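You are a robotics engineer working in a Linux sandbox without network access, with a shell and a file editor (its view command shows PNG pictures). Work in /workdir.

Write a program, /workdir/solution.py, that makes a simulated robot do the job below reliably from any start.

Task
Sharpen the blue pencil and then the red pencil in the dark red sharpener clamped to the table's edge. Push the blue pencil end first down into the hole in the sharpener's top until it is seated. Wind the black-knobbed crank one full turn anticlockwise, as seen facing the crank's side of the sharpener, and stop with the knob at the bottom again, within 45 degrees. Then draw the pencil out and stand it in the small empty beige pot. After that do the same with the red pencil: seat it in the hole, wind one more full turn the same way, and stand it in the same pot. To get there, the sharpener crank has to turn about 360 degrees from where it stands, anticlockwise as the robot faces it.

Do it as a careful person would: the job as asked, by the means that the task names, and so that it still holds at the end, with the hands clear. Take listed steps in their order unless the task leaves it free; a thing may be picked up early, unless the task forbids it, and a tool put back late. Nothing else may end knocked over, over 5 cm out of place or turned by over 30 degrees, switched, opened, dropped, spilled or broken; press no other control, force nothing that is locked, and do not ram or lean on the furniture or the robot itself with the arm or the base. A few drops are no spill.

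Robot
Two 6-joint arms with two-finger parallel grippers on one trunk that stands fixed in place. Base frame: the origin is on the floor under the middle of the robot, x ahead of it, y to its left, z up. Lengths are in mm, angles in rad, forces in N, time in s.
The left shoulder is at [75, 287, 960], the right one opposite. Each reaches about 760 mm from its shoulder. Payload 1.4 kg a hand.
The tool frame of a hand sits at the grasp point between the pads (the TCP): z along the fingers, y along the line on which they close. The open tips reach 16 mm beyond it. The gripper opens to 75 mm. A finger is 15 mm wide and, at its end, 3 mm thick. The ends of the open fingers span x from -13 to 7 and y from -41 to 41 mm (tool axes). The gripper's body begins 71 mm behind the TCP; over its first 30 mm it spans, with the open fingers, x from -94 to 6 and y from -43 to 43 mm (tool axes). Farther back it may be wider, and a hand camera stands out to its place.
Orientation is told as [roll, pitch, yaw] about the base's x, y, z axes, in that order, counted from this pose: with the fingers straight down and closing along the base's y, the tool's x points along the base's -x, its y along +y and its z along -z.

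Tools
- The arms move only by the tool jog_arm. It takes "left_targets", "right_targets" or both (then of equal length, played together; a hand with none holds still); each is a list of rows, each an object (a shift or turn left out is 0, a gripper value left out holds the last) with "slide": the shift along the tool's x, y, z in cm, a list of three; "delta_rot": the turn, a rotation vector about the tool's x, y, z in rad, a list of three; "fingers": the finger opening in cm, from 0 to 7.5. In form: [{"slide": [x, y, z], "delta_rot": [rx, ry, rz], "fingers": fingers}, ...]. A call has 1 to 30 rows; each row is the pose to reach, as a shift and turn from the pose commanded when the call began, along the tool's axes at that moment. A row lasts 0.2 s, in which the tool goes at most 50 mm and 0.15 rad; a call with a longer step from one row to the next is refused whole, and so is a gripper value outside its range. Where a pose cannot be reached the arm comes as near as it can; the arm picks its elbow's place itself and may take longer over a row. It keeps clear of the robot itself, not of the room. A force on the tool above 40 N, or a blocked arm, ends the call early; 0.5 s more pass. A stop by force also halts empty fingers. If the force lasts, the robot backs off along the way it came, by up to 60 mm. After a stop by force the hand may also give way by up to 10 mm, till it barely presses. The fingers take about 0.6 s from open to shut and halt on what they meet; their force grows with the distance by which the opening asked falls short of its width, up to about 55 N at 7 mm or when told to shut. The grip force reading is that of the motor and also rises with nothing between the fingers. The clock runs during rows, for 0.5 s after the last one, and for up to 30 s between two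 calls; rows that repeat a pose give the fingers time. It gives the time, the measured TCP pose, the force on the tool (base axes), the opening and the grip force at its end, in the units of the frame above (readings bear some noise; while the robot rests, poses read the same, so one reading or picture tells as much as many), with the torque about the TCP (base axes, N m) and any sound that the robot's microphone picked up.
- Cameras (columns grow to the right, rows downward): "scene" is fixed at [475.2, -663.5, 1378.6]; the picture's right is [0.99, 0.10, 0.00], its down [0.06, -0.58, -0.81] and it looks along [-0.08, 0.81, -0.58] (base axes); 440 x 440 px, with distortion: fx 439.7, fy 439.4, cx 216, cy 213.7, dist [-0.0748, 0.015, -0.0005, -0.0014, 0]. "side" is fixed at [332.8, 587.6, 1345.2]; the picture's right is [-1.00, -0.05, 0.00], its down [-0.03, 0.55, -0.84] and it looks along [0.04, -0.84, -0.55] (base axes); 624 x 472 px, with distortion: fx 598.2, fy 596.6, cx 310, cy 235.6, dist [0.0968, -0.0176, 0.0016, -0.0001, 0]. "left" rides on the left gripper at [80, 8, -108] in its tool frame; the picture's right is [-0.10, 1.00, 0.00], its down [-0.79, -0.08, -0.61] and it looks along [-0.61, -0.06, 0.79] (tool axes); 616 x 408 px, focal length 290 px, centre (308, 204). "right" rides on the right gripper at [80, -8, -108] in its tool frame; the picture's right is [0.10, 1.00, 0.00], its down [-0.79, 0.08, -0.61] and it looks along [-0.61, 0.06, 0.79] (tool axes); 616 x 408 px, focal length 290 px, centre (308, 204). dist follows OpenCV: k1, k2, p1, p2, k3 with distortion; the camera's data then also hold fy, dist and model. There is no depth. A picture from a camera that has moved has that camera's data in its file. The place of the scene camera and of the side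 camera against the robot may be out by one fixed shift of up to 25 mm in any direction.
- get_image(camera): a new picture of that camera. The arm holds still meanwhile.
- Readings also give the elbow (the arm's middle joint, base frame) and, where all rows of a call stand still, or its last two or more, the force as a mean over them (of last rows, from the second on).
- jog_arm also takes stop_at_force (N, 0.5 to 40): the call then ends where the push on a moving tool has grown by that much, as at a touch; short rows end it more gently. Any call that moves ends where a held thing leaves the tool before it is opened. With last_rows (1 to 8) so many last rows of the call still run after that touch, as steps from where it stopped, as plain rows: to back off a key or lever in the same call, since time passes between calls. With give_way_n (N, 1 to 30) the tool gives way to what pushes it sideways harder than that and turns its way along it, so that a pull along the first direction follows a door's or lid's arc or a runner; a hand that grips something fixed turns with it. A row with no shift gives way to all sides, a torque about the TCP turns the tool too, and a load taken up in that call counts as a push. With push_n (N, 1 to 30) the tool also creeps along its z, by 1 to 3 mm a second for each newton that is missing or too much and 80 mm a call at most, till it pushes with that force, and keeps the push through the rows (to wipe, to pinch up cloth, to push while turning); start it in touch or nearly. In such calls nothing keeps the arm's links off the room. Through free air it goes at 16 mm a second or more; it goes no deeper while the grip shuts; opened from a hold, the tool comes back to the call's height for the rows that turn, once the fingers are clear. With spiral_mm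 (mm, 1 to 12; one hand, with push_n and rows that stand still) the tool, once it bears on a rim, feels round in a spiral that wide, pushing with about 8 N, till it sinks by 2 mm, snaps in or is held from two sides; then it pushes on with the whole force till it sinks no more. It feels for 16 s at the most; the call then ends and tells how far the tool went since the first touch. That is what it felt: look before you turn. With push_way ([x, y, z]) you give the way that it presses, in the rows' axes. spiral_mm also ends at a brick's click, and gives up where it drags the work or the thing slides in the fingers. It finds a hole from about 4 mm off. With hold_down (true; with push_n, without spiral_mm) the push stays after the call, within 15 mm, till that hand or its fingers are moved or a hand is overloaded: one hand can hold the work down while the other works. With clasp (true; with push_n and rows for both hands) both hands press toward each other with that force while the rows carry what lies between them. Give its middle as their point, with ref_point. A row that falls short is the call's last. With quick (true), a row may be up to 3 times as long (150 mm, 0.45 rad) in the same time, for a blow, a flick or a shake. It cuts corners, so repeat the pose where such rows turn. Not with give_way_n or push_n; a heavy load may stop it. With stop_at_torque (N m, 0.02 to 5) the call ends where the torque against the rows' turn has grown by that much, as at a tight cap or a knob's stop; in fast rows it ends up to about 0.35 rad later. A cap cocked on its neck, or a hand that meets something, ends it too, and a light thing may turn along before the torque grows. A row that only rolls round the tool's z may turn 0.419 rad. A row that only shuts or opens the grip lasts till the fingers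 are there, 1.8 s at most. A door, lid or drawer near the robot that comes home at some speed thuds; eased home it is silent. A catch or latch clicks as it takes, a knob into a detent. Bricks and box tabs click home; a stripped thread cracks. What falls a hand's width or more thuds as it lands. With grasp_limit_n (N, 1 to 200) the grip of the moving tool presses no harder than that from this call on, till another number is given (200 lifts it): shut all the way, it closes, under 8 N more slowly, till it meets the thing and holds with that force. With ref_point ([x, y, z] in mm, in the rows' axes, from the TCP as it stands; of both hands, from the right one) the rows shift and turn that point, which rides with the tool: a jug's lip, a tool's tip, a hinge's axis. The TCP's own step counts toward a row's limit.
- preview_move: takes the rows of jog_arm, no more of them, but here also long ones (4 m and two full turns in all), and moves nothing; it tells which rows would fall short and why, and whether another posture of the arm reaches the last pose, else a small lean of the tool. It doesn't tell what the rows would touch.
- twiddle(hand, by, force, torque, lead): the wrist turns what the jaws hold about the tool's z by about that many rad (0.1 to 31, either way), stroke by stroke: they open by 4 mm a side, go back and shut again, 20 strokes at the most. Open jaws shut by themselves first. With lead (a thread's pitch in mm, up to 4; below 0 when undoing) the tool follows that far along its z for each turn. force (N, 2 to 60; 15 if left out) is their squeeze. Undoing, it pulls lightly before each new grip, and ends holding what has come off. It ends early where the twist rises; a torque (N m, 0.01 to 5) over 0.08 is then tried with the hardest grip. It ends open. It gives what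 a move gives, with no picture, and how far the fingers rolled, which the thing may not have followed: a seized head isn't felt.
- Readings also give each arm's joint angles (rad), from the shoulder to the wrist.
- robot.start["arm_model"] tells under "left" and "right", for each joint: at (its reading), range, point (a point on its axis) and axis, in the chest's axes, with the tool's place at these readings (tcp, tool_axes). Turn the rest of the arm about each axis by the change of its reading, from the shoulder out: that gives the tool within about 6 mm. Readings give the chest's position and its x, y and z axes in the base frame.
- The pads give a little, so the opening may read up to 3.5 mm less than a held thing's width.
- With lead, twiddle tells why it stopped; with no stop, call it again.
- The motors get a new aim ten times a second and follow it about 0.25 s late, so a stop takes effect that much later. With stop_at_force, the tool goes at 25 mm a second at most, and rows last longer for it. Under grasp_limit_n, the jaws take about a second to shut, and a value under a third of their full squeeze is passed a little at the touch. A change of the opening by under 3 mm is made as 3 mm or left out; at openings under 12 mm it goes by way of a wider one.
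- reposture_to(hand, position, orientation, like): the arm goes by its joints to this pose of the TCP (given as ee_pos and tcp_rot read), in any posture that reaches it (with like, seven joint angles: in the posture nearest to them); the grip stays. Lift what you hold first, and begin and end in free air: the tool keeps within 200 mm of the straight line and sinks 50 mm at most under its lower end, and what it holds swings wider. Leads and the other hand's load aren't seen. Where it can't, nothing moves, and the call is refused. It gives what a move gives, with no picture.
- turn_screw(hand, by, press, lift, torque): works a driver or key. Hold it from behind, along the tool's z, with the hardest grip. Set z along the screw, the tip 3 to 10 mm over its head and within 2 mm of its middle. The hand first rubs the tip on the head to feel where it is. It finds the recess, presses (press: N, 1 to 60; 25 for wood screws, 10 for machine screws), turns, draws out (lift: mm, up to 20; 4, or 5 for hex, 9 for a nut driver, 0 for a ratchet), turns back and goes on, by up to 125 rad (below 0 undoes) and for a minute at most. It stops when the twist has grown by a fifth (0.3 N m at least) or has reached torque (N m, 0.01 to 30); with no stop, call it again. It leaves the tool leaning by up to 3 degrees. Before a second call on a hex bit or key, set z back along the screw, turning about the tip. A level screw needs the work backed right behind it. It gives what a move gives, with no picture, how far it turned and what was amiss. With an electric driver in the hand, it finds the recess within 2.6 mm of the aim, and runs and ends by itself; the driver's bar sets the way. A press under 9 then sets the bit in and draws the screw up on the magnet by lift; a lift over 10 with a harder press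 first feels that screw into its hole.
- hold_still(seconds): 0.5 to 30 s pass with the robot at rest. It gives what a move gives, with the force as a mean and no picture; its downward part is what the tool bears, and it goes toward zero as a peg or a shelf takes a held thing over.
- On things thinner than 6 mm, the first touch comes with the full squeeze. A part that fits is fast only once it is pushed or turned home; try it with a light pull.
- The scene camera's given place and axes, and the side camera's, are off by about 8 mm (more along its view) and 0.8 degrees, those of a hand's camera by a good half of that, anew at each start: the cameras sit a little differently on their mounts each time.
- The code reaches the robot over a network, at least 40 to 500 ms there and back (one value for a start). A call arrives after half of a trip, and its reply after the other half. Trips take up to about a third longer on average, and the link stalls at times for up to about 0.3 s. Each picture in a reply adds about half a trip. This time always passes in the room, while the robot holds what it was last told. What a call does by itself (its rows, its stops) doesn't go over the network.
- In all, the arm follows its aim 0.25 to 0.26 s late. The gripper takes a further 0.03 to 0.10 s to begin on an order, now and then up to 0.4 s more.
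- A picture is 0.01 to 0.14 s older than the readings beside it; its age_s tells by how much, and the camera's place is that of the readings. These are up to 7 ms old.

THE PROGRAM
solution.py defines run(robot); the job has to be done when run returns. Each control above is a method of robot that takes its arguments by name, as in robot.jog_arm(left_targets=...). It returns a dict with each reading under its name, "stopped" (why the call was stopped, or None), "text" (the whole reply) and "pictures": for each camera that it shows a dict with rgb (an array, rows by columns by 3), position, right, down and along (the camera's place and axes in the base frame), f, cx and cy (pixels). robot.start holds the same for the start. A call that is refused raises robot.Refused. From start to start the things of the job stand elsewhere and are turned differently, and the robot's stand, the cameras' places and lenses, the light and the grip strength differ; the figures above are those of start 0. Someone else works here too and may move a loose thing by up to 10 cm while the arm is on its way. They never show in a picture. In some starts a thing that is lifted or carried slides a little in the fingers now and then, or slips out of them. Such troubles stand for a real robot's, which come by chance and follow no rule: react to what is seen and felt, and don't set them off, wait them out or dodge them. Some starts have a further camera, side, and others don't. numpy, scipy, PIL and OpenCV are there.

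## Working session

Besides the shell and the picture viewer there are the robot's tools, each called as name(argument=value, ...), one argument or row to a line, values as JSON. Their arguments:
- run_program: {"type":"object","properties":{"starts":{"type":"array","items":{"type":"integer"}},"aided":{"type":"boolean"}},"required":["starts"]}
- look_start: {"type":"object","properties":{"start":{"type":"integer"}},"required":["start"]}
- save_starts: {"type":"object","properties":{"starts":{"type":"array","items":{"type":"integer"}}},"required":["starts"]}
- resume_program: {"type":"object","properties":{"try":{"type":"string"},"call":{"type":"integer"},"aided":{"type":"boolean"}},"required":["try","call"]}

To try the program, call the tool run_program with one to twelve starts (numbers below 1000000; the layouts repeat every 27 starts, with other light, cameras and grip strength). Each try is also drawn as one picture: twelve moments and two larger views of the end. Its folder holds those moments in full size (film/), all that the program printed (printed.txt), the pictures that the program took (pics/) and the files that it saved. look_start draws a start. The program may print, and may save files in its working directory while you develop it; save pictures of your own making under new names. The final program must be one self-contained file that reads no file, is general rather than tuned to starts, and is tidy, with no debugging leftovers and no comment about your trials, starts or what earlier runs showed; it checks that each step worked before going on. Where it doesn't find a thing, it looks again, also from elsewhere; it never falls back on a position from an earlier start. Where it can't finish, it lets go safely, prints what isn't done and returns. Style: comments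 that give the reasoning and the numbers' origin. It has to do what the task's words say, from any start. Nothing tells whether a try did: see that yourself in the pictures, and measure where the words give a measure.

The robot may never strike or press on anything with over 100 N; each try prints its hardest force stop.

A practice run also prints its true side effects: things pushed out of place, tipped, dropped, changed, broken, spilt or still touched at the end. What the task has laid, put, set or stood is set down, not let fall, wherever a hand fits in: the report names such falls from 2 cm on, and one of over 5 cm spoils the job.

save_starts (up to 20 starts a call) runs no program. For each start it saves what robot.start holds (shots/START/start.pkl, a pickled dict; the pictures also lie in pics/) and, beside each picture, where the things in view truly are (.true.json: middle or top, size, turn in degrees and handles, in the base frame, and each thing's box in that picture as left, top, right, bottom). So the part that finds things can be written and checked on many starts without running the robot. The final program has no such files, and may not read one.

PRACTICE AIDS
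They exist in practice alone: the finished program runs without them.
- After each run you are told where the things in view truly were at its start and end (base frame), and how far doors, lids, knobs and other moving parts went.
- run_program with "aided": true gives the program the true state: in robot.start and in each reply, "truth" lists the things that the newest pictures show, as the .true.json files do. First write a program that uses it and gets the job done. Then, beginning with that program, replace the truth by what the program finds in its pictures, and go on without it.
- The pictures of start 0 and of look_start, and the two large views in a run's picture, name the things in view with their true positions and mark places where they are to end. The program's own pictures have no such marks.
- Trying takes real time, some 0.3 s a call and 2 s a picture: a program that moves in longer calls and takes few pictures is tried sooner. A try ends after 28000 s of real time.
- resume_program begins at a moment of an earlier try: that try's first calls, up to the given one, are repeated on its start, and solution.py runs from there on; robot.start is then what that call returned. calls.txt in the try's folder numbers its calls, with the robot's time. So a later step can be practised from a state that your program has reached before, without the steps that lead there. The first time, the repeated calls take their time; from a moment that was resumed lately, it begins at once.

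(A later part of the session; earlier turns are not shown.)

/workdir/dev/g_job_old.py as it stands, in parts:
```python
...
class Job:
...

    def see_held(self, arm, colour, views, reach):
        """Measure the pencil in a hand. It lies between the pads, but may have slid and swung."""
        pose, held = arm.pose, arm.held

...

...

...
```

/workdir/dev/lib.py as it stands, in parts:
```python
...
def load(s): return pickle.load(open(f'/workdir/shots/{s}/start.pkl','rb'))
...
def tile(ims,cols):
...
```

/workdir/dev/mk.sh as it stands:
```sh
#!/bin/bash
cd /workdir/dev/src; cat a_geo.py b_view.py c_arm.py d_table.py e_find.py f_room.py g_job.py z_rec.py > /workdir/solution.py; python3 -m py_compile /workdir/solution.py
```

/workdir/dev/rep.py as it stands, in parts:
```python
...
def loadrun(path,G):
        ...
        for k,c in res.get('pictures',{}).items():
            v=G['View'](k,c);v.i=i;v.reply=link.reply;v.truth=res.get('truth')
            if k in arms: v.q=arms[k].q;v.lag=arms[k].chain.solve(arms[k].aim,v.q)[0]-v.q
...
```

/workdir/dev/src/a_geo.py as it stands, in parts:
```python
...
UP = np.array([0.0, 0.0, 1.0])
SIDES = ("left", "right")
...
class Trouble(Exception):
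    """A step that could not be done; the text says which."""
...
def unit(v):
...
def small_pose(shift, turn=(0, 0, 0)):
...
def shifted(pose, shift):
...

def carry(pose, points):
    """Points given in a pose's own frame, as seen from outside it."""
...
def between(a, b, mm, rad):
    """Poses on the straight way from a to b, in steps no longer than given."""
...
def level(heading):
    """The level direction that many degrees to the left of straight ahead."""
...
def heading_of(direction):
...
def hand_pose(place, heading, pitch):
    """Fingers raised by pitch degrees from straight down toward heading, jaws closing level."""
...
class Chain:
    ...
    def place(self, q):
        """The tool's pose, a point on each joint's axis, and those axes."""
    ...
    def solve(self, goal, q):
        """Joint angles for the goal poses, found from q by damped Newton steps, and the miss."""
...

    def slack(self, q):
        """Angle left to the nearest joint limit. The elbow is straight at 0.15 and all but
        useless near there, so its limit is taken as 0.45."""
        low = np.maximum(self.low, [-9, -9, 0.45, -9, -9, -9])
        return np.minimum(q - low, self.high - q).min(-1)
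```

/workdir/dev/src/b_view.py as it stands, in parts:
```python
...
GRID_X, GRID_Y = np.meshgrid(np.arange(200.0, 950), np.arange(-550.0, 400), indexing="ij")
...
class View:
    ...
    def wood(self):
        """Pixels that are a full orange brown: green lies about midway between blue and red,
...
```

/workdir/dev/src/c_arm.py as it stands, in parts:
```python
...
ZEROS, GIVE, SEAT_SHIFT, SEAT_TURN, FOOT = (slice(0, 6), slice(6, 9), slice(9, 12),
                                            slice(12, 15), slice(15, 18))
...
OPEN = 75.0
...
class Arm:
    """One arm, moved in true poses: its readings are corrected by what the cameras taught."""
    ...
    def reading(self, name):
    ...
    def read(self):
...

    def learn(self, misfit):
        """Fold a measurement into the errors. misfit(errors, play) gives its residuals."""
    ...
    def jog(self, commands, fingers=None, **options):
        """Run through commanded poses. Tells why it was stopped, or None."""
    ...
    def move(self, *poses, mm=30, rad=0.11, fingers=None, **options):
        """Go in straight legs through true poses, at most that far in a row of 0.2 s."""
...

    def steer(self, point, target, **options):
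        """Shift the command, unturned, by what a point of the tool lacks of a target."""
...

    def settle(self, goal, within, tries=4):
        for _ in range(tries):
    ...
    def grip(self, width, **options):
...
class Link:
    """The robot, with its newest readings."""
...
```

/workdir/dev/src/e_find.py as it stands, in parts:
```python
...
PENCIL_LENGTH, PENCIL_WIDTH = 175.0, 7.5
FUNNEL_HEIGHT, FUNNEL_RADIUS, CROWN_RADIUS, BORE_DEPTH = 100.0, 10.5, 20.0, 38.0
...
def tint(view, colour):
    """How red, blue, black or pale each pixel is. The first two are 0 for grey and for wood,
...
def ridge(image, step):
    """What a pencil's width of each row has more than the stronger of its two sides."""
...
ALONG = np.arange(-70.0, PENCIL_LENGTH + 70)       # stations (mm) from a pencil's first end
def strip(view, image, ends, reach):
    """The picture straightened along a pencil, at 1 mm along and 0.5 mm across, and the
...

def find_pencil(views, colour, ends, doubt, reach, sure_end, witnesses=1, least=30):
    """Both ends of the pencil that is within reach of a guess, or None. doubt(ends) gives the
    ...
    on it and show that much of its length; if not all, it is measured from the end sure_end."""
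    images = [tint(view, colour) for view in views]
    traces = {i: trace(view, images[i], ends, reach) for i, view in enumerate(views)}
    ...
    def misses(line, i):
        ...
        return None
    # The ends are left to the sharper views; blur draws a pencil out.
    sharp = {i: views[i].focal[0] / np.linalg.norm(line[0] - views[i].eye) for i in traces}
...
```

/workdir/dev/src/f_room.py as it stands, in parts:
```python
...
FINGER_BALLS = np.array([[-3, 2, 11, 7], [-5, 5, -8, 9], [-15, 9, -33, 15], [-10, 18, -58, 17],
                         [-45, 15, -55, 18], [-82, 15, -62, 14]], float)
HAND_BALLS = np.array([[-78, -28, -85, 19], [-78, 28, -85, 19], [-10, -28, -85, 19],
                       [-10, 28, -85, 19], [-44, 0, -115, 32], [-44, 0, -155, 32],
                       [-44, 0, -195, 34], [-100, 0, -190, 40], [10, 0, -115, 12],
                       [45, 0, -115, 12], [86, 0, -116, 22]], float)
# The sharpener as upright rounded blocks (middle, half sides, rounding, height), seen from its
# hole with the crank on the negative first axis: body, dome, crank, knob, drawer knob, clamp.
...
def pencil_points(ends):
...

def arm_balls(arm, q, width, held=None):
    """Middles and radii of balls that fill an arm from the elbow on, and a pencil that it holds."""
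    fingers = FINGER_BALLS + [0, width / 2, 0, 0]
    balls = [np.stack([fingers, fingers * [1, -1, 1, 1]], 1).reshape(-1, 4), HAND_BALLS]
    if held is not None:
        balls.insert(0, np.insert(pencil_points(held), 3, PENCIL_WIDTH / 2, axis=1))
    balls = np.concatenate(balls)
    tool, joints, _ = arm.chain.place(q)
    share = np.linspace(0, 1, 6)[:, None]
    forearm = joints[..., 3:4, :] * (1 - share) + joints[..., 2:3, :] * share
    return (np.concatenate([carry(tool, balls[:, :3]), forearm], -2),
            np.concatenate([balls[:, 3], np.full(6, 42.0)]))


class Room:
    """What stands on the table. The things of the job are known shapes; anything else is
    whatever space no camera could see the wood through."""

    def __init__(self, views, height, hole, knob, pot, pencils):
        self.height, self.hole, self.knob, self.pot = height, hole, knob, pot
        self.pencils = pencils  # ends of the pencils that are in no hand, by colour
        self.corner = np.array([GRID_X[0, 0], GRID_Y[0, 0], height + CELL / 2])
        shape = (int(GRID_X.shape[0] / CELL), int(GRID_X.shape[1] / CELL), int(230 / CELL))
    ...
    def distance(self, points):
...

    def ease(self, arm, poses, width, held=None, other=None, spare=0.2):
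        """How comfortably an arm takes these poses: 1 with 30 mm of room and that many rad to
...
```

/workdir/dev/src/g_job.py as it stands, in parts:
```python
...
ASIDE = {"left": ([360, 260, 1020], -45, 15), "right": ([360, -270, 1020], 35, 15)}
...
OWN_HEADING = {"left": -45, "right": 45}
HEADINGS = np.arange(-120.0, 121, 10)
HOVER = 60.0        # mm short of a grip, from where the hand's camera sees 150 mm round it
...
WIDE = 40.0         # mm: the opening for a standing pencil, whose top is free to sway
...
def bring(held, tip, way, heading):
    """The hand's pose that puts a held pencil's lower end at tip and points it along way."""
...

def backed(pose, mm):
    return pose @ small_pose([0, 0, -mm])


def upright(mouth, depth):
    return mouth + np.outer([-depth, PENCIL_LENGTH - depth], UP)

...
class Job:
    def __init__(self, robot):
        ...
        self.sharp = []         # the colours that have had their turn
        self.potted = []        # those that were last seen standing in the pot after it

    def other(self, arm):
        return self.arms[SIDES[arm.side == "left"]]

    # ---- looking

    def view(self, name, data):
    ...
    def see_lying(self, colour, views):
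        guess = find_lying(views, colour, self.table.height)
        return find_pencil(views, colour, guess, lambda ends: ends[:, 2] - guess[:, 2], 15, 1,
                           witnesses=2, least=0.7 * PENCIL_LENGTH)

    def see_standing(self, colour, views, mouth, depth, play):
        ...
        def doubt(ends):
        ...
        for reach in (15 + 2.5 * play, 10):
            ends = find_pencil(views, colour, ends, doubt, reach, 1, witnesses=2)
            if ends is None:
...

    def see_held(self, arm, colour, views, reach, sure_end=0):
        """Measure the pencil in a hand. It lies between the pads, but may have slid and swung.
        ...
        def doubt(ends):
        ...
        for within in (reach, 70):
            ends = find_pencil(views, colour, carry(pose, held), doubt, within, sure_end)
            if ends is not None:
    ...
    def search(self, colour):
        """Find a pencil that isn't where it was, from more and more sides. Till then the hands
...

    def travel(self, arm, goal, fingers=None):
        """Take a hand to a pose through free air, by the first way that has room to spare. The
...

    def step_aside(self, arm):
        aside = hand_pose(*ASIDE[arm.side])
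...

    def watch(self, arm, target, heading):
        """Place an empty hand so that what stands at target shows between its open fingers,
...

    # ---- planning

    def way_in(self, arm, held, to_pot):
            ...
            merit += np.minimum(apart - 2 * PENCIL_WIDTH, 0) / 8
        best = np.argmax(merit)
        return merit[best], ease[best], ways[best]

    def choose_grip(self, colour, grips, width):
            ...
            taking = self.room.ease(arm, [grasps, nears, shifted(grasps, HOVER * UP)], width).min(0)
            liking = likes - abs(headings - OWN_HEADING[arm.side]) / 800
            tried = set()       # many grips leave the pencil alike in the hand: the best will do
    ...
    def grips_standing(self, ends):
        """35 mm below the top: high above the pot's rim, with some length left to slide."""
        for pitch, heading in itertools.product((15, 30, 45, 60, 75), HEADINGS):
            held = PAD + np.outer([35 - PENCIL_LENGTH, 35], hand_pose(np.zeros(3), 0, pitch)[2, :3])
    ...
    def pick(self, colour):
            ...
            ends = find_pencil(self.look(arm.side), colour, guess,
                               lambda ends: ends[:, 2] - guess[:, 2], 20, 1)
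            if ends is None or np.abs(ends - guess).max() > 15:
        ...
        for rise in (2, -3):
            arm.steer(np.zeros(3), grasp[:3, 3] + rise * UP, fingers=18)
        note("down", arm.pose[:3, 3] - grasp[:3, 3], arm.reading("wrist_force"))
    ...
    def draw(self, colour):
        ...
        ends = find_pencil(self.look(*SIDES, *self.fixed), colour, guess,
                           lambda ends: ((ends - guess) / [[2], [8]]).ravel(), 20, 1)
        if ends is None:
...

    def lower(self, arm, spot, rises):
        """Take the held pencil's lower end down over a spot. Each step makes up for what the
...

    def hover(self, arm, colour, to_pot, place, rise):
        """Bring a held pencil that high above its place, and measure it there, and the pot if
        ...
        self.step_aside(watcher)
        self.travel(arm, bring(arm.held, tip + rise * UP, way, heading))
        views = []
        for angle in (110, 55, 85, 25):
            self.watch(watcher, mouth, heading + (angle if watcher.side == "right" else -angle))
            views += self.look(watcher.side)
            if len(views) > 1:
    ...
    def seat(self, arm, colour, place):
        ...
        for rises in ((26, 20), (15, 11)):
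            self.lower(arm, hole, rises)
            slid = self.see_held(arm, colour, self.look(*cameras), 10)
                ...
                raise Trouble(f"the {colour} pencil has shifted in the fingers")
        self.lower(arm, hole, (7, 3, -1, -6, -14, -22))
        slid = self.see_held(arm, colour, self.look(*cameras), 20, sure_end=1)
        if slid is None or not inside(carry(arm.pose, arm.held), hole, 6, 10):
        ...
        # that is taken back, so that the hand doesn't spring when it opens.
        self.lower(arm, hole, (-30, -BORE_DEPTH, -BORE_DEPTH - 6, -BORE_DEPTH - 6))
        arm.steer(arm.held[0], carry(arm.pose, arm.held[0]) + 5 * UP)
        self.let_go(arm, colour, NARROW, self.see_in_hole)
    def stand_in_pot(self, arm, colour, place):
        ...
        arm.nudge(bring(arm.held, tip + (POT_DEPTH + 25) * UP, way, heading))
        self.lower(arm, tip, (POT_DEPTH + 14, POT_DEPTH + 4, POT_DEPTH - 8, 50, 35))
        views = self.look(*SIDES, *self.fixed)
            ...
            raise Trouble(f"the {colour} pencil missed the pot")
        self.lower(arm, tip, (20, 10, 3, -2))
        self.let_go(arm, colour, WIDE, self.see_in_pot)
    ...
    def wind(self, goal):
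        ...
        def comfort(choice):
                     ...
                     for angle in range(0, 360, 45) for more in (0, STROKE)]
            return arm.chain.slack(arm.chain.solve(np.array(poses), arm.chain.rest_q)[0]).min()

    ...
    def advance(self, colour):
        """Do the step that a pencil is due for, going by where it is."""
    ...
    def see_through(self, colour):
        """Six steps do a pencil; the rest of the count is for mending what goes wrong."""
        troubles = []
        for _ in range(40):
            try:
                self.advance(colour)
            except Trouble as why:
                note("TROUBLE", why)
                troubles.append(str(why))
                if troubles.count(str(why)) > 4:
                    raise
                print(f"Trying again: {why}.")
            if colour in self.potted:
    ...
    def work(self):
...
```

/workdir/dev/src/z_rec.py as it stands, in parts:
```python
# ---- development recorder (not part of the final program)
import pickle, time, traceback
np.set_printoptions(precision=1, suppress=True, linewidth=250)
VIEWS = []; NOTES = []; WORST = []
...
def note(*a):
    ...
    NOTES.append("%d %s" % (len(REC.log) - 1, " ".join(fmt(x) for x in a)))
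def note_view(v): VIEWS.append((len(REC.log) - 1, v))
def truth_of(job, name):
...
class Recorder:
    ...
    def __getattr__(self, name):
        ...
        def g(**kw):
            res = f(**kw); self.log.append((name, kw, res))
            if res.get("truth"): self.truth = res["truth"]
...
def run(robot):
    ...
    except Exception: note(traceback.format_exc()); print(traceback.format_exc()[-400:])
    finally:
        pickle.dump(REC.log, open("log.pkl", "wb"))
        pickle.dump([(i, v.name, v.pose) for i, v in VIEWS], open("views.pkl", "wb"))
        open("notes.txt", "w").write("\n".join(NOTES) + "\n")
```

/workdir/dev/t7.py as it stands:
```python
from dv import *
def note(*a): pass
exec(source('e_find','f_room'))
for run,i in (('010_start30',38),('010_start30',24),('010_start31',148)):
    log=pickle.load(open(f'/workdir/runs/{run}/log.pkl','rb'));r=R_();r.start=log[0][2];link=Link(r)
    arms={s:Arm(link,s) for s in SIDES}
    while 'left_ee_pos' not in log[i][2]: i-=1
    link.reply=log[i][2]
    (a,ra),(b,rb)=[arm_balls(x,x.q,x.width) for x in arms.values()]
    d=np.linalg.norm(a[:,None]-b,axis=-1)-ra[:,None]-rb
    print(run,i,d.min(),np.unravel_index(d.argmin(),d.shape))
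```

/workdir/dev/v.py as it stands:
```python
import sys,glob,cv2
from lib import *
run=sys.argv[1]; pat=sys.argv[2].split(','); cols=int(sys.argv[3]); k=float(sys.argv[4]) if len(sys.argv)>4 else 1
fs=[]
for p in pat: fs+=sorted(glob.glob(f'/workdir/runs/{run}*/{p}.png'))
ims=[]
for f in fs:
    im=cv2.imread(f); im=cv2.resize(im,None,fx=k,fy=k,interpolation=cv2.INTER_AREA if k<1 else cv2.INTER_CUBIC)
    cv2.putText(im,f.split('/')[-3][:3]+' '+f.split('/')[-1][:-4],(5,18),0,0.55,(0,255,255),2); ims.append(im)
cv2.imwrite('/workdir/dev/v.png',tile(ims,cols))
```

```bash
cd /workdir/dev; cat >> t7.py <<'E'
log=pickle.load(open(f'/workdir/runs/010_start30/log.pkl','rb'));r=R_();r.start=log[0][2];link=Link(r)
arms={s:Arm(link,s) for s in SIDES}
print([l for l in log[38][2]['text'].split('\n') if 'reach' in l], list(log[38][1]))
for i in (37,38):
  link.reply=log[i][2]
  (a,ra),(b,rb)=[arm_balls(x,x.q,x.width) for x in arms.values()]
  for x in arms.values(): print(x.side,x.read()[:3,3],x.read()[:3,2],x.q, x.chain.place(x.q)[1][2:].round())
d=np.linalg.norm(a[:,None]-b,axis=-1)-ra[:,None]-rb
print(d.min(1).round()); print(d.argmin(1))
import glob
for p in sorted(glob.glob('/workdir/runs/0[01]*/log.pkl')):
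    if '010' not in p and '009' not in p: continue
    log=pickle.load(open(p,'rb'));r=R_();r.start=log[0][2];link=Link(r);arms={s:Arm(link,s) for s in SIDES};out=[]
    for i,(n,k,res) in enumerate(log):
        if 'left_ee_pos' in res:
            link.reply=res
            (a,ra),(b,rb)=[arm_balls(x,x.q,x.width) for x in arms.values()]
            d=np.linalg.norm(a[:,None]-b,axis=-1)-ra[:,None]-rb
            out.append((round(d.min()),i,*map(int,np.unravel_index(d.argmin(),d.shape)),'reach' in res['text']))
    print(p[-22:-8],sorted(out)[:2],[o for o in out if o[-1]][:2])
E
python3 t7.py | tail -n +4; python3 v.py 010_start30 "pics/03[3-9]_scene,pics/03[3-9]_side,pics/03[3-9]_right" 3 0.7
```

```text
['left hand out of reach, approached as far as the arm can: row 1 (row 1: the arm would meet the other arm; short by 5.0 mm and 0.0 rad)'] ['left_targets']
left [480.6  40.3 950.8] [ 0.3 -1.  -0. ] [ 0.3  0.5  2.2 -1.1  0.6 -0.1] [[ 203.  261. 1191.]
 [ 359.  218.  998.]
 [ 431.  198. 1036.]
 [ 440.  165.  996.]]
right [299.2  53.9 994.9] [ 0.5 -0.1 -0.8] [1.1 0.5 1.2 1.3 2.1 1.3] [[ 126. -169. 1192.]
 [ 239.   53. 1230.]
 [ 262.  100. 1164.]
 [ 264.   61. 1128.]]
left [480.6  40.2 949.7] [ 0.3 -1.  -0. ] [ 0.3  0.5  2.2 -1.1  0.6 -0.1] [[ 203.  261. 1191.]
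 [ 359.  218.  997.]
 [ 431.  198. 1035.]
 [ 440.  165.  995.]]
right [299.2  53.9 994.9] [ 0.5 -0.1 -0.8] [1.1 0.5 1.2 1.3 2.1 1.3] [[ 126. -169. 1192.]
 [ 239.   53. 1230.]
 [ 262.  100. 1164.]
 [ 264.   61. 1128.]]
[172. 165. 162. 149. 146. 125. 146. 107. 136. 105. 118.  89.  73. 120.  93. 147. 103. 110. 124.  96. 133. 148. 163.  77.  62.  66.  88. 110. 118.]
[ 0  0  0  0  0  0  0  0 10  0 10 10 10 10  0  0  0  8  8 10  0  0  0  4  6  6  6 18 18]
uns/009_start0 [(47, 21, 11, 4, False), (52, 290, 11, 13, False)] []
uns/009_start6 [(7, 326, 14, 10, False), (9, 325, 14, 10, False)] []
ns/010_start30 [(31, 328, 9, 10, False), (35, 315, 14, 10, False)] [(62, 38, 24, 6, True)]
ns/010_start31 [(4, 160, 11, 18, True), (7, 148, 11, 18, True)] [(7, 148, 11, 18, True), (7, 151, 11, 18, True)]
ns/010_start32 [(22, 156, 11, 15, False), (36, 141, 11, 22, False)] []
ns/010_start34 [(42, 0, 7, 6, False), (44, 183, 11, 8, False)] []
ns/010_start35 [(25, 143, 18, 10, False), (25, 149, 18, 10, False)] []
ns/010_start36 [(33, 337, 11, 6, False), (35, 185, 11, 15, False)] []
ns/010_start37 [(31, 172, 11, 6, False), (40, 215, 11, 13, False)] []
```

View /workdir/dev/v.png

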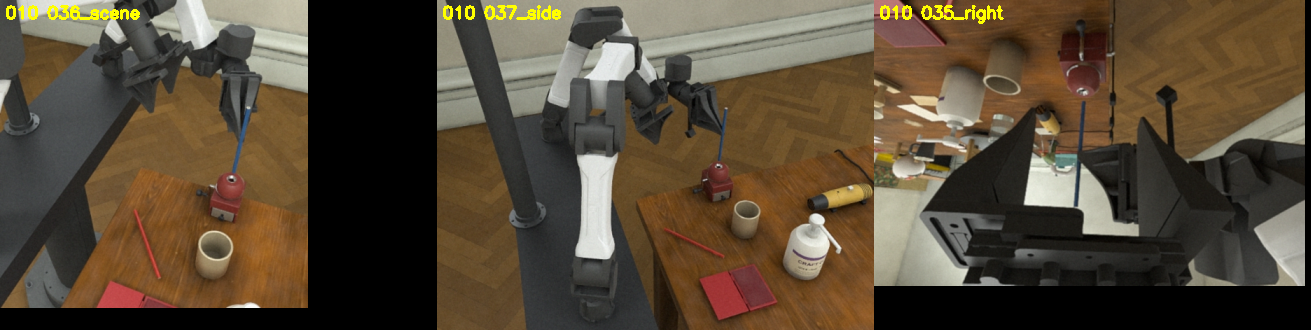

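```bash
cd /workdir/dev/src
python3 - <<'E'
def sub(s,a,b,cnt=1):
    assert s.count(a)>=1,a
    return s.replace(a,b) if cnt==0 else s.replace(a,b,cnt)
def cut(s,a,b,new):
    i=s.index(a); j=s.index(b,i) if b else len(s)
    return s[:i]+new+s[j:]
# ---- geo
s=open('a_geo.py').read()
s=cut(s,'    def slack(self, q):',None,'''    def slack(self, q):
        """Angle left to the nearest joint limit. The elbow is straight at 0.15, and toward
        there its friction throws the hand about by centimetres; so it counts from 0.4, by half."""
        left = np.minimum(q - self.low, self.high - q)
        return np.minimum(left.min(-1), (q[..., 2] - 0.4) / 2)


''')
open('a_geo.py','w').write(s)
# ---- arm
s=open('c_arm.py').read()
s=cut(s,'    def steer(self','    def settle','''    def shift(self, by, **options):
        """Shift the command, unturned, in rows of 5 mm."""
        return self.jog(between(self.aim, shifted(self.aim, by), 5, 1), **options)

''')
open('c_arm.py','w').write(s)
# ---- find
s=open('e_find.py').read()
s=cut(s,'def find_pencil','    images = [tint(view, colour)','''def find_pencil(views, colour, ends, doubt, reach, witnesses=1, least=30):
    """Both ends of the pencil that is within reach of a guess, or None. doubt(ends) gives the
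    residuals of what else is known of its place. So many witnesses among the views must agree
    on it and show at least that much of its length."""
''')
s=cut(s,'    # The ends are left to the sharper',None,'''    start = find_start([views[i] for i in traces], [images[i] for i in traces], line, least)
    note("   pencil", colour, start, {views[i].name + str(i): misses(line, i) for i in traces})
    if start is None:
        return None
    return line[0] + np.outer([start, start + PENCIL_LENGTH], unit(line[1] - line[0]))


def find_start(views, images, line, least):
    """The station at which a pencil on a known line begins: the one that takes in most of what
    shows. Where hidden ends leave a choice, it is the nearest to the guess."""
    sharpness = [view.focal[0] / np.linalg.norm(line[0] - view.eye) for view in views]
    shown, bare = np.zeros((2, len(ALONG)), bool)
    for view, image, sharp in zip(views, images, sharpness):
        crest = ridge(strip(view, image, line, 2)[0], 0.5)[:, 24:-24].max(1)
        if sharp > 0.7 * max(sharpness) and crest.max() > 0.02:     # blur draws a pencil out
            shown |= crest > 0.5 * np.median(crest[crest > 0.02])
            # Nothing like wood can hide a pencil that lies flat, so there wood rules it out.
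            if abs(line[1, 2] - line[0, 2]) < 30:
                bare |= strip(view, view.wood(), line, 2)[0][:, 24:-24].min(1) > 0.9
    shown = ndimage.binary_opening(shown, np.ones(4))
    window = np.ones(int(PENCIL_LENGTH))
    support = np.convolve(np.where(shown, 1.0, -1.0 * bare), window, "valid")
    starts = ALONG[:len(support)] - 0.5
    best = np.argmax(support - 0.1 * np.abs(starts))
    note("      shown", ALONG[shown][[0, -1]] if shown.any() else None, support[best])
    return starts[best] if support[best] >= least else None


''')
open('e_find.py','w').write(s)
# ---- room
s=open('f_room.py').read()
s=cut(s,'def arm_balls','class Room','''def arm_balls(arm, q, width, held=None):
    """Middles and radii of balls that fill an arm from the elbow on, and a pencil that it holds.
    They come in the order pencil, fingers from their tips on, hand, forearm."""
    fingers = FINGER_BALLS + [0, width / 2, 0, 0]
    balls = [np.stack([fingers, fingers * [1, -1, 1, 1]], 1).reshape(-1, 4), HAND_BALLS]
    if held is not None:
        balls.insert(0, np.insert(pencil_points(held), 3, PENCIL_WIDTH / 2, axis=1))
    balls = np.concatenate(balls)
    tool, joints, _ = arm.chain.place(q)
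    share = np.linspace(0, 1, len(FOREARM))[:, None]
    forearm = joints[..., 3:4, :] * (1 - share) + joints[..., 2:3, :] * share
    return (np.concatenate([carry(tool, balls[:, :3]), forearm], -2),
            np.concatenate([balls[:, 3], FOREARM]))


def padded(radii):
    """Radii for keeping the arms apart. Each may be 8 mm off, and the robot's own guard stops
    a move that takes the other arm within some 60 mm of a forearm."""
    return radii + 8 + 40 * (np.arange(len(radii)) >= len(radii) - len(FOREARM))


''')
s=sub(s,'# The sharpener as upright','FOREARM = np.full(6, 42.0)      # radii of a row of balls from the wrist to the elbow\n# The sharpener as upright')
s=cut(s,'    def ease(self',None,'''    def clearance(self, arm, q, width, held=None, other=(), touching=False):
        """The least distance of an arm at these joint angles from the things, the table and the
        other arm, given as its balls. If touching, fingertips and pencil may meet the table."""
        middles, radii = arm_balls(arm, q, width, held)
        above = middles[..., 2] - self.height
        if touching:
            above[..., :-len(FOREARM) - len(HAND_BALLS) - 2 * (len(FINGER_BALLS) - 2)] = np.inf
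        room = np.minimum(self.distance(middles), above) - radii
        for middle, radius in zip(*other):
            room = np.minimum(room, np.linalg.norm(middles - middle, axis=-1) - radius - padded(radii))
        self.dbg = room  # dev
        return room.min(-1)

    def ease(self, arm, poses, width, held=None, other=()):
        """How comfortably an arm works in these poses: 1 with 30 mm of room and 0.2 rad to spare
        in every joint, 0 where it touches something or a joint is at its end."""
        q, miss = arm.chain.solve(np.array(poses), arm.chain.rest_q)
        ease = np.minimum(self.clearance(arm, q, width, held, other, touching=True) / 30,
                          arm.slack(q) / 0.2)
        return np.where(miss < 1, np.minimum(ease, 1), -9)

    def route(self, arm, goal, width, other, chance):
        """Poses along a free way for a hand to a goal, or None. The legs are straight in the
        joints' angles, so they stay within reach. They leave and arrive directly, from above or
        along the fingers, and if none of that is free they go by a point picked at random."""
        stages = [[pose, shifted(pose, 50 * UP), shifted(pose, 110 * UP), backed(pose, 50)]
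                  for pose in (arm.pose, goal)]
        q, miss = arm.chain.solve(np.array(stages), arm.chain.rest_q)
        if miss[:, 0].max() > 1:
            return None
        outs, ins = map(np.array, zip(*itertools.product(q[0, miss[0] < 1], q[1, miss[1] < 1])))
        best = (-np.inf, None)
        for attempt in range(25):
            via = (outs + ins) / 2 + chance.normal(0, min(0.06 * attempt, 0.35), outs.shape)
            corners = np.broadcast_arrays(q[0, 0], outs, via, ins, q[1, 0])
            paths = np.concatenate([np.linspace(a, b, count, axis=1) for a, b, count in
                                    zip(corners, corners[1:], (7, 16, 16, 7))], 1)
            tool = arm.chain.tool(paths)
            gone = np.cumsum(np.linalg.norm(np.diff(tool, axis=1, prepend=tool[:, :1])[..., :3, :]
                                            * [100, 100, 100, 1], axis=(2, 3)), 1)
            # 0.08 rad in a joint count as 30 mm of room. The trunk begins 200 mm behind the work.
            room = np.min([self.clearance(arm, paths, width, arm.held, other),
                           375 * arm.slack(paths), tool[..., 0, 3] - GRID_X[0, 0],
                           420 - np.abs(tool[..., 1, 3])], 0)
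            # 25 mm are asked, but near its ends a route can't be much roomier than they are.
            asked = np.minimum(25, np.minimum(room[:, :1] + 0.3 * gone,
                                              room[:, -1:] + 0.3 * (gone[:, -1:] - gone)) - 5)
            lack = np.minimum(room - asked, 0).min(1)
            i = np.argmax(lack - gone[:, -1] / 200)
            best = max(best, (lack[i], tool[i], gone[i]), key=lambda route: route[0])
            if best[0] > -1:
                break
        lack, poses, gone = best
        note("travel", arm.side, "tries", attempt, "lack", lack, "ends", room[0, 0], room[0, -1], "length", gone[-1])
        if lack < -13:
            return None
        return [poses[k] for k in np.nonzero(np.diff(gone // 24, prepend=0))[0]] + [goal]


''')
open('f_room.py','w').write(s)
s=open('c_arm.py').read()
s=sub(s,'    def learn(self','''    def slack(self, q):
        """Angle left to the nearest joint limit, for true joint angles."""
        return self.chain.slack(q - self.errors[ZEROS])

    def learn(self''')
open('c_arm.py','w').write(s)
s=open('a_geo.py').read()
s=sub(s,'def carry(pose','''def backed(pose, mm):
    """A hand's pose drawn back along its fingers."""
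    return pose @ small_pose([0, 0, -mm])


def carry(pose''')
open('a_geo.py','w').write(s)
# ---- job
s=open('g_job.py').read()
s=cut(s,'def backed','def upright','')
s=sub(s,'''        self.potted = []        # those that were last seen standing in the pot after it
''','''        self.potted = []        # those that were last seen standing in the pot after it
        self.chance = np.random.default_rng(0)
        self.setbacks = 0       # troubles since a step last went well
''')
s=sub(s,'''    # ---- looking
''','''    def shaken(self, scores):
        """After a setback, chance tips close choices, so that no failure is repeated exactly."""
        return scores + self.chance.normal(0, 0.06 * self.setbacks, np.shape(scores))

    # ---- looking
''')
s=sub(s,'guess[:, 2], 15, 1,\n','guess[:, 2], 15,\n')
s=sub(s,'doubt, reach, 1, witnesses=2','doubt, reach, witnesses=2')
s=sub(s,'views, reach, sure_end=0):','views, reach):')
s=sub(s,'doubt, within, sure_end)','doubt, within)')
s=sub(s,', sure_end=1)',')',0)
s=sub(s,'guess[:, 2], 20, 1)','guess[:, 2], 20)')
s=sub(s,'.ravel(), 20, 1)','.ravel(), 20)')
s=cut(s,'    def travel(self','    def step_aside','''    def in_the_way(self, arm, *later):
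        """The balls of an arm as it stands, and in poses that it is to take later."""
        q = [arm.chain.solve(pose, arm.chain.rest_q)[0] for pose in (arm.pose, *later)]
        middles, radii = arm_balls(arm, np.array(q), max(arm.width, WIDE), arm.held)
        return middles.reshape(-1, 3), np.tile(padded(radii), len(q))

    def travel(self, arm, goal, fingers=None):
        """Take a hand to a pose through free air. The fingers are kept narrow on the way: they
        shut at its start and open at its end."""
        width = min(arm.width, fingers or OPEN)
        route = self.room.route(arm, goal, width, self.in_the_way(self.other(arm)), self.chance)
        if route is None:
            raise Trouble(f"the {arm.side} hand found no free way")
        if arm.move(*route, mm=40, rad=0.14, fingers=fingers and width):
            raise Trouble(f"the {arm.side} hand was stopped on its way")
        if fingers and fingers > width + 3:
            arm.grip(fingers)

''')
s=cut(s,'    def watch(self','    # ---- planning','''    def watch(self, arm, target, heading, other):
        """Place an empty hand so that what stands at target shows between its open fingers,
        looking as nearly along heading as it can, or failing that from afar."""
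        poses, scores = [hand_pose(*ASIDE[arm.side])], [-3]
        for turn, back in itertools.product(HEADINGS, (100, 140, 190, 260)):
            poses.append(hand_pose(target - back * level(turn) + (0.6 * back + 35) * UP, turn, 35))
            scores.append(-abs(turn - heading) / 80 - back / 400)
        ease = self.room.ease(arm, poses, OPEN, other=other)
        best = np.argmax(np.where(ease > 0.4, self.shaken(scores) + 2 * np.minimum(ease, 0.8), -9))
        note("watch", arm.side, heading, heading_of(poses[best][:3, 2]), ease[best], best)
        self.travel(arm, poses[best], OPEN)

''')
s=sub(s,'        best = np.argmax(merit)\n','        best = np.argmax(self.shaken(merit) + 9 * (ease > 0))\n')
s=sub(s,'liking = likes - abs(headings - OWN_HEADING[arm.side]) / 800','liking = self.shaken(likes - abs(headings - OWN_HEADING[arm.side]) / 800)')
s=sub(s,'(15, 30, 45, 60, 75), HEADINGS','range(15, 91, 15), HEADINGS')
s=sub(s,'arm.steer(np.zeros(3), grasp[:3, 3] + rise * UP, fingers=18)','arm.shift((grasp - arm.pose)[:3, 3] + rise * UP, fingers=18)')
s=cut(s,'    def lower(self','    def hover','''    def lower(self, arm, spot, rises, share):
        """Take the held pencil's lower end down over a spot. Each step makes up for that share
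        of what the last one strayed. None goes up: while the joints keep their direction, their
        friction stays the same and the pencil tracks to a millimetre."""
        for rise in rises:
            lack = spot + rise * UP - carry(arm.pose, arm.held[0])
            stopped = arm.shift([share * lack[0], share * lack[1], min(lack[2], 0)])
            note("   down", rise, carry(arm.pose, arm.held[0]) - spot - rise * UP, "lag", (arm.read() - arm.aim)[2, 3], arm.reading("wrist_force"), arm.width)
            # Friction alone holds the hand up to 15 mm above its command.
            if stopped or (arm.read() - arm.aim)[2, 3] > 25:
                raise Trouble("the pencil did not go down freely")

''')
s=sub(s,'''        self.travel(arm, bring(arm.held, tip + rise * UP, way, heading))
        views = []
''','''        down = bring(arm.held, tip, way, heading)
        self.travel(arm, shifted(down, rise * UP))
        views, taken = [], self.in_the_way(arm, down, backed(down, HOVER))
''')
s=sub(s,'''            self.watch(watcher, mouth, heading + (angle if watcher.side == "right" else -angle))
''','''            self.watch(watcher, mouth, heading + angle * np.sign(OWN_HEADING[watcher.side]), taken)
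''')
s=sub(s,'self.lower(arm, hole, rises)','self.lower(arm, hole, rises, 1)')
s=sub(s,'(7, 3, -1, -6, -14, -22))','(7, 3, -1, -6, -14, -22), 1)')
s=sub(s,'-BORE_DEPTH - 6, -BORE_DEPTH - 6))','-BORE_DEPTH - 6, -BORE_DEPTH - 6), 0.5)')
s=sub(s,'arm.steer(arm.held[0], carry(arm.pose, arm.held[0]) + 5 * UP)','arm.shift(5 * UP)')
s=sub(s,'POT_DEPTH - 8, 50, 35))','POT_DEPTH - 8, 50, 35), 0.5)')
s=sub(s,'(20, 10, 3, -2))','(20, 10, 3, -1, -1), 0.5)')
s=sub(s,'return arm.chain.slack(arm.chain.solve(','return arm.slack(arm.chain.solve(')
s=sub(s,'''                self.advance(colour)
            except Trouble as why:
''','''                self.advance(colour)
                self.setbacks = 0
            except Trouble as why:
''')
s=sub(s,'''                troubles.append(str(why))
                if troubles.count(str(why)) > 4:
''','''                troubles.append(str(why))
                self.setbacks = troubles.count(str(why))
                if self.setbacks > 5:
''')
s=sub(s,'''                self.advance(colour)
                self.setbacks = 0
''','''                self.advance(colour)
''')
s=sub(s,'        self.setbacks = 0       # troubles since a step last went well\n','        self.setbacks = 0       # how often the latest trouble has come with this pencil\n')
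s=sub(s,'        troubles = []\n','        troubles, self.setbacks = [], 0\n')
open('g_job.py','w').write(s)
s=open('z_rec.py').read()
s=sub(s,'VIEWS.append((len(REC.log) - 1, v))','VIEWS.append((len(REC.log) - 1, v))  if len(VIEWS) < 8 else VIEWS.append((len(REC.log) - 1, types.SimpleNamespace(name=v.name, pose=v.pose)))')
s=sub(s,'import pickle, time, traceback','import pickle, time, traceback, types, resource')
s=sub(s,'res = f(**kw); self.log.append((name, kw, res))','''res = f(**kw); lean = dict(res)
            if len(self.log) > 9 and res.get("pictures"): lean["pictures"] = {k: {**v, "rgb": None} for k, v in res["pictures"].items()}
            self.log.append((name, kw, lean))
            if "out of reach" in res.get("text", ""): note("REACH", [l[:220] for l in res["text"].split("\\n") if "out of reach" in l])
            if "heard" in res.get("text", ""): note("HEARD", [l[:220] for l in res["text"].split("\\n") if "heard" in l])''')
s=sub(s,'    finally:\n','    finally:\n        note("rss MB", resource.getrusage(resource.RUSAGE_SELF).ru_maxrss // 1024, "cpu", time.process_time())\n')
open('z_rec.py','w').write(s)
s=open('../rep.py').read()
s=sub(s,"            v=G['View'](k,c)","""            if c['rgb'] is None:
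                import cv2; c=dict(c,rgb=cv2.imread(sorted(glob.glob(path+'/pics/*_%s.png'%k),key=lambda f:abs(int(f.split('/')[-1][:3])-i-0.6))[0])[...,::-1])
            v=G['View'](k,c)""")
open('../rep.py','w').write(s)
E
cd ..; ./mk.sh; cat > st.py <<'E'
# st.py RUNPREFIX : one-line verdicts + anomalies
import sys,glob,re
for d in sorted(glob.glob(f'/workdir/runs/{sys.argv[1]}*'),key=lambda d:int(d.split('start')[-1])):
    try: L=open(d+'/notes.txt').read().split('\n')
    except Exception: print(d[14:],'NO NOTES'); continue
    print('==',d[14:],[l for l in L if 'rss' in l])
    for l in L:
        m=re.search(r'travel \S+ tries (\d+) lack (\S+) ends (\S+) (\S+)',l)
        if any(k in l for k in('TROUBLE','REACH','HEARD','STOPPED','Traceback','Error')) or (m and (float(m[2])<-5 or min(float(m[3]),float(m[4]))<3)): print('  ',l[:170])
E
```

```text
(no output)
```

run_program(
  starts=[28,31,32,48],
  aided=true,
)

```text
start 28: the program ran to its end; ended at 453 s after 324 calls; force stops 0; side effects: none; picture: runs/011_start28/film.png
truly, at the start (base frame, mm): new colour pencil middle [449.0, 66.0, 753.0], turned -146.0 degrees; sharpener hole top [530.0, 125.0, 812.0], turned 180.0 degrees; sharpener crank middle [474.0, 125.0, 780.0], turned to 0.0 degrees (shut -7200.0, open 7200.0); brush pot middle [678.0, 41.0, 790.0], turned -1.0 degrees; new colour pencil middle [394.0, -33.0, 753.0], turned -59.0 degrees; ink pad lid middle [400.0, -200.0, 760.0], turned to 180.0 degrees (shut 0.0, open 180.0); shavings drawer middle [530.0, 119.0, 763.0], slid to 0.0 (shut 0.0, open 50.0); ink pad middle [475.0, -200.0, 756.0], turned 180.0 degrees; glue pump middle [620.0, -194.0, 916.0], slid to -0.0 (shut 0.0, open 13.0); glue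 pump bottle middle [620.0, -180.0, 817.0], turned 0.0 degrees; sponge middle [420.0, -400.0, 766.0]
truly, at the end (base frame, mm): new colour pencil middle [698.0, 23.0, 843.0], turned -45.0 degrees; sharpener hole top [530.0, 125.0, 812.0], turned 180.0 degrees; sharpener crank middle [474.0, 124.0, 780.0], turned to 721.9 degrees (shut -7200.0, open 7200.0); brush pot middle [678.0, 41.0, 790.0], turned -1.0 degrees; new colour pencil middle [674.0, 65.0, 830.0], turned 26.0 degrees; ink pad lid middle [400.0, -200.0, 760.0], turned to 180.0 degrees (shut 0.0, open 180.0); glue pump middle [620.0, -194.0, 916.0], slid to -0.0 (shut 0.0, open 13.0); sponge middle [420.0, -400.0, 766.0]; ink pad middle [475.0, -200.0, 756.0], turned 180.0 degrees; shavings drawer middle [530.0, 119.0, 763.0], slid to 0.0 (shut 0.0, open 50.0); glue pump bottle middle [620.0, -180.0, 817.0], turned 0.0 degrees; rubber stamp middle [630.0, -420.0, 788.0], turned -170.0 degrees
truly, parts that move: sharpener crank turns from -7200 (shut) to 7200 (open) degrees: 0 at the start, 0 to 721.9 on the way, 721.9 at the end; ink pad lid turns from 0 (shut) to 180 (open) degrees: 180 at the start, 180 to 180 on the way, 180 at the end; shavings drawer slides from 0 (shut) to 50 (open) mm: 0 at the start, 0 to 0 on the way, 0 at the end; glue pump slides from 0 (shut) to 13 (open) mm: -0 at the start, -0 to -0 on the way, -0 at the end; dryer switch slides from 0 (shut) to 9 (open) mm: 0 at the start, 0 to 0 on the way, 0 at the end; glue gun trigger slides from 0 (shut) to 13 (open) mm: -0 at the start, -0 to -0 on the way, -0 at the end
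The blue pencil is sharpened and stands in the pot.
The red pencil is sharpened and stands in the pot.

start 31: the program ran to its end; ended at 514 s after 329 calls; force stops 0; side effects: none; picture: runs/011_start31/film.png
truly, at the start (base frame, mm): new colour pencil middle [399.0, 66.0, 753.0], turned -146.0 degrees; sharpener hole top [480.0, 125.0, 812.0], turned -180.0 degrees; sharpener crank middle [424.0, 125.0, 780.0], turned to 0.0 degrees (shut -7200.0, open 7200.0); brush pot middle [685.0, -143.0, 790.0], turned -112.0 degrees; new colour pencil middle [344.0, -33.0, 753.0], turned -59.0 degrees; ink pad lid middle [350.0, -200.0, 760.0], turned to 180.0 degrees (shut 0.0, open 180.0); shavings drawer middle [480.0, 120.0, 763.0], slid to 0.0 (shut 0.0, open 50.0); ink pad middle [425.0, -200.0, 756.0], turned -180.0 degrees; glue pump middle [570.0, -194.0, 916.0], slid to -0.0 (shut 0.0, open 13.0); glue pump bottle middle [570.0, -180.0, 817.0], turned 0.0 degrees; sponge middle [370.0, -400.0, 766.0]
truly, at the end (base frame, mm): new colour pencil middle [688.0, -117.0, 843.0], turned -123.0 degrees; sharpener hole top [480.0, 125.0, 812.0], turned -180.0 degrees; sharpener crank middle [424.0, 124.0, 780.0], turned to 721.6 degrees (shut -7200.0, open 7200.0); brush pot middle [685.0, -143.0, 790.0], turned -112.0 degrees; new colour pencil middle [707.0, -159.0, 843.0], turned 32.0 degrees; glue pump middle [570.0, -194.0, 916.0], slid to -0.0 (shut 0.0, open 13.0); ink pad lid middle [350.0, -200.0, 760.0], turned to 180.0 degrees (shut 0.0, open 180.0); ink pad middle [425.0, -200.0, 756.0], turned -180.0 degrees; sponge middle [370.0, -400.0, 766.0]; glue pump bottle middle [570.0, -180.0, 817.0], turned 0.0 degrees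; shavings drawer middle [480.0, 120.0, 763.0], slid to 0.0 (shut 0.0, open 50.0); rubber stamp middle [580.0, -420.0, 788.0], turned -170.0 degrees; plywood offcut middle [685.0, -400.0, 751.0], turned -94.0 degrees
truly, parts that move: sharpener crank turns from -7200 (shut) to 7200 (open) degrees: 0 at the start, 0 to 721.6 on the way, 721.6 at the end; ink pad lid turns from 0 (shut) to 180 (open) degrees: 180 at the start, 180 to 180 on the way, 180 at the end; shavings drawer slides from 0 (shut) to 50 (open) mm: 0 at the start, 0 to 0 on the way, 0 at the end; glue pump slides from 0 (shut) to 13 (open) mm: -0 at the start, -0 to -0 on the way, -0 at the end; dryer switch slides from 0 (shut) to 9 (open) mm: 0 at the start, 0 to 0 on the way, 0 at the end
The blue pencil is sharpened and stands in the pot.
The red pencil is sharpened and stands in the pot.

start 32: the program ran to its end; ended at 547 s after 327 calls; force stops 0; side effects: none; picture: runs/011_start32/film.png
truly, at the start (base frame, mm): new colour pencil middle [399.0, -34.0, 753.0], turned -146.0 degrees; sharpener hole top [480.0, 25.0, 812.0], turned 180.0 degrees; sharpener crank middle [424.0, 25.0, 780.0], turned to 0.0 degrees (shut -7200.0, open 7200.0); brush pot middle [513.0, -116.0, 790.0], turned -98.0 degrees; new colour pencil middle [344.0, -133.0, 753.0], turned -59.0 degrees; ink pad lid middle [350.0, -300.0, 760.0], turned to 180.0 degrees (shut 0.0, open 180.0); glue pump middle [570.0, -294.0, 916.0], slid to -0.0 (shut 0.0, open 13.0); ink pad middle [425.0, -300.0, 756.0], turned 180.0 degrees; shavings drawer middle [480.0, 19.0, 763.0], slid to 0.0 (shut 0.0, open 50.0); glue pump bottle middle [570.0, -280.0, 817.0], turned 0.0 degrees; sponge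 middle [370.0, -500.0, 766.0]
truly, at the end (base frame, mm): new colour pencil middle [540.0, -114.0, 843.0], turned 26.0 degrees; sharpener hole top [480.0, 25.0, 812.0], turned 180.0 degrees; sharpener crank middle [424.0, 24.0, 780.0], turned to 721.4 degrees (shut -7200.0, open 7200.0); brush pot middle [513.0, -116.0, 790.0], turned -98.0 degrees; new colour pencil middle [506.0, -93.0, 830.0], turned 33.0 degrees; glue pump middle [570.0, -294.0, 916.0], slid to -0.0 (shut 0.0, open 13.0); ink pad lid middle [350.0, -300.0, 760.0], turned to 180.0 degrees (shut 0.0, open 180.0); ink pad middle [425.0, -300.0, 756.0], turned 180.0 degrees; glue pump bottle middle [570.0, -280.0, 817.0], turned 0.0 degrees; sponge middle [370.0, -500.0, 766.0]; shavings drawer middle [480.0, 19.0, 763.0], slid to 0.0 (shut 0.0, open 50.0); rubber stamp middle [580.0, -520.0, 788.0], turned -170.0 degrees
truly, parts that move: sharpener crank turns from -7200 (shut) to 7200 (open) degrees: 0 at the start, 0 to 721.4 on the way, 721.4 at the end; ink pad lid turns from 0 (shut) to 180 (open) degrees: 180 at the start, 180 to 180 on the way, 180 at the end; glue pump slides from 0 (shut) to 13 (open) mm: -0 at the start, -0 to -0 on the way, -0 at the end; shavings drawer slides from 0 (shut) to 50 (open) mm: 0 at the start, 0 to 0 on the way, 0 at the end; dryer switch slides from 0 (shut) to 9 (open) mm: 0 at the start, 0 to 0 on the way, 0 at the end
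The blue pencil is sharpened and stands in the pot.
The red pencil is sharpened and stands in the pot.

start 48: the program ran to its end; ended at 483 s after 327 calls; force stops 0; side effects: none; picture: runs/011_start48/film.png
truly, at the start (base frame, mm): new colour pencil middle [399.0, 66.0, 753.0], turned -146.0 degrees; sharpener hole top [480.0, 125.0, 812.0], turned 180.0 degrees; sharpener crank middle [424.0, 125.0, 780.0], turned to 0.0 degrees (shut -7200.0, open 7200.0); brush pot middle [675.0, -114.0, 790.0], turned -14.0 degrees; new colour pencil middle [344.0, -33.0, 753.0], turned -59.0 degrees; ink pad lid middle [350.0, -200.0, 760.0], turned to 180.0 degrees (shut 0.0, open 180.0); shavings drawer middle [480.0, 119.0, 763.0], slid to 0.0 (shut 0.0, open 50.0); ink pad middle [425.0, -200.0, 756.0], turned 180.0 degrees; glue pump middle [570.0, -194.0, 916.0], slid to -0.0 (shut 0.0, open 13.0); glue pump bottle middle [570.0, -180.0, 817.0], turned 0.0 degrees; sponge middle [370.0, -400.0, 766.0]
truly, at the end (base frame, mm): new colour pencil middle [695.0, -100.0, 830.0], turned -39.0 degrees; sharpener hole top [480.0, 125.0, 812.0], turned 180.0 degrees; sharpener crank middle [424.0, 125.0, 780.0], turned to 719.6 degrees (shut -7200.0, open 7200.0); brush pot middle [675.0, -114.0, 790.0], turned -14.0 degrees; new colour pencil middle [656.0, -95.0, 842.0], turned 51.0 degrees; glue pump middle [570.0, -194.0, 916.0], slid to -0.0 (shut 0.0, open 13.0); ink pad lid middle [350.0, -200.0, 760.0], turned to 180.0 degrees (shut 0.0, open 180.0); ink pad middle [425.0, -200.0, 756.0], turned 180.0 degrees; sponge middle [370.0, -400.0, 766.0]; glue pump bottle middle [570.0, -180.0, 817.0], turned 0.0 degrees; shavings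 drawer middle [480.0, 119.0, 763.0], slid to 0.0 (shut 0.0, open 50.0); rubber stamp middle [580.0, -420.0, 788.0], turned -170.0 degrees; plywood offcut middle [685.0, -400.0, 751.0], turned -94.0 degrees
truly, parts that move: sharpener crank turns from -7200 (shut) to 7200 (open) degrees: 0 at the start, 0 to 719.6 on the way, 719.6 at the end; ink pad lid turns from 0 (shut) to 180 (open) degrees: 180 at the start, 180 to 180 on the way, 180 at the end; shavings drawer slides from 0 (shut) to 50 (open) mm: 0 at the start, 0 to 0 on the way, 0 at the end; glue pump slides from 0 (shut) to 13 (open) mm: -0 at the start, -0 to -0 on the way, -0 at the end; dryer switch slides from 0 (shut) to 9 (open) mm: 0 at the start, 0 to 0 on the way, 0 at the end
The blue pencil is sharpened and stands in the pot.
The red pencil is sharpened and stands in the pot.
```

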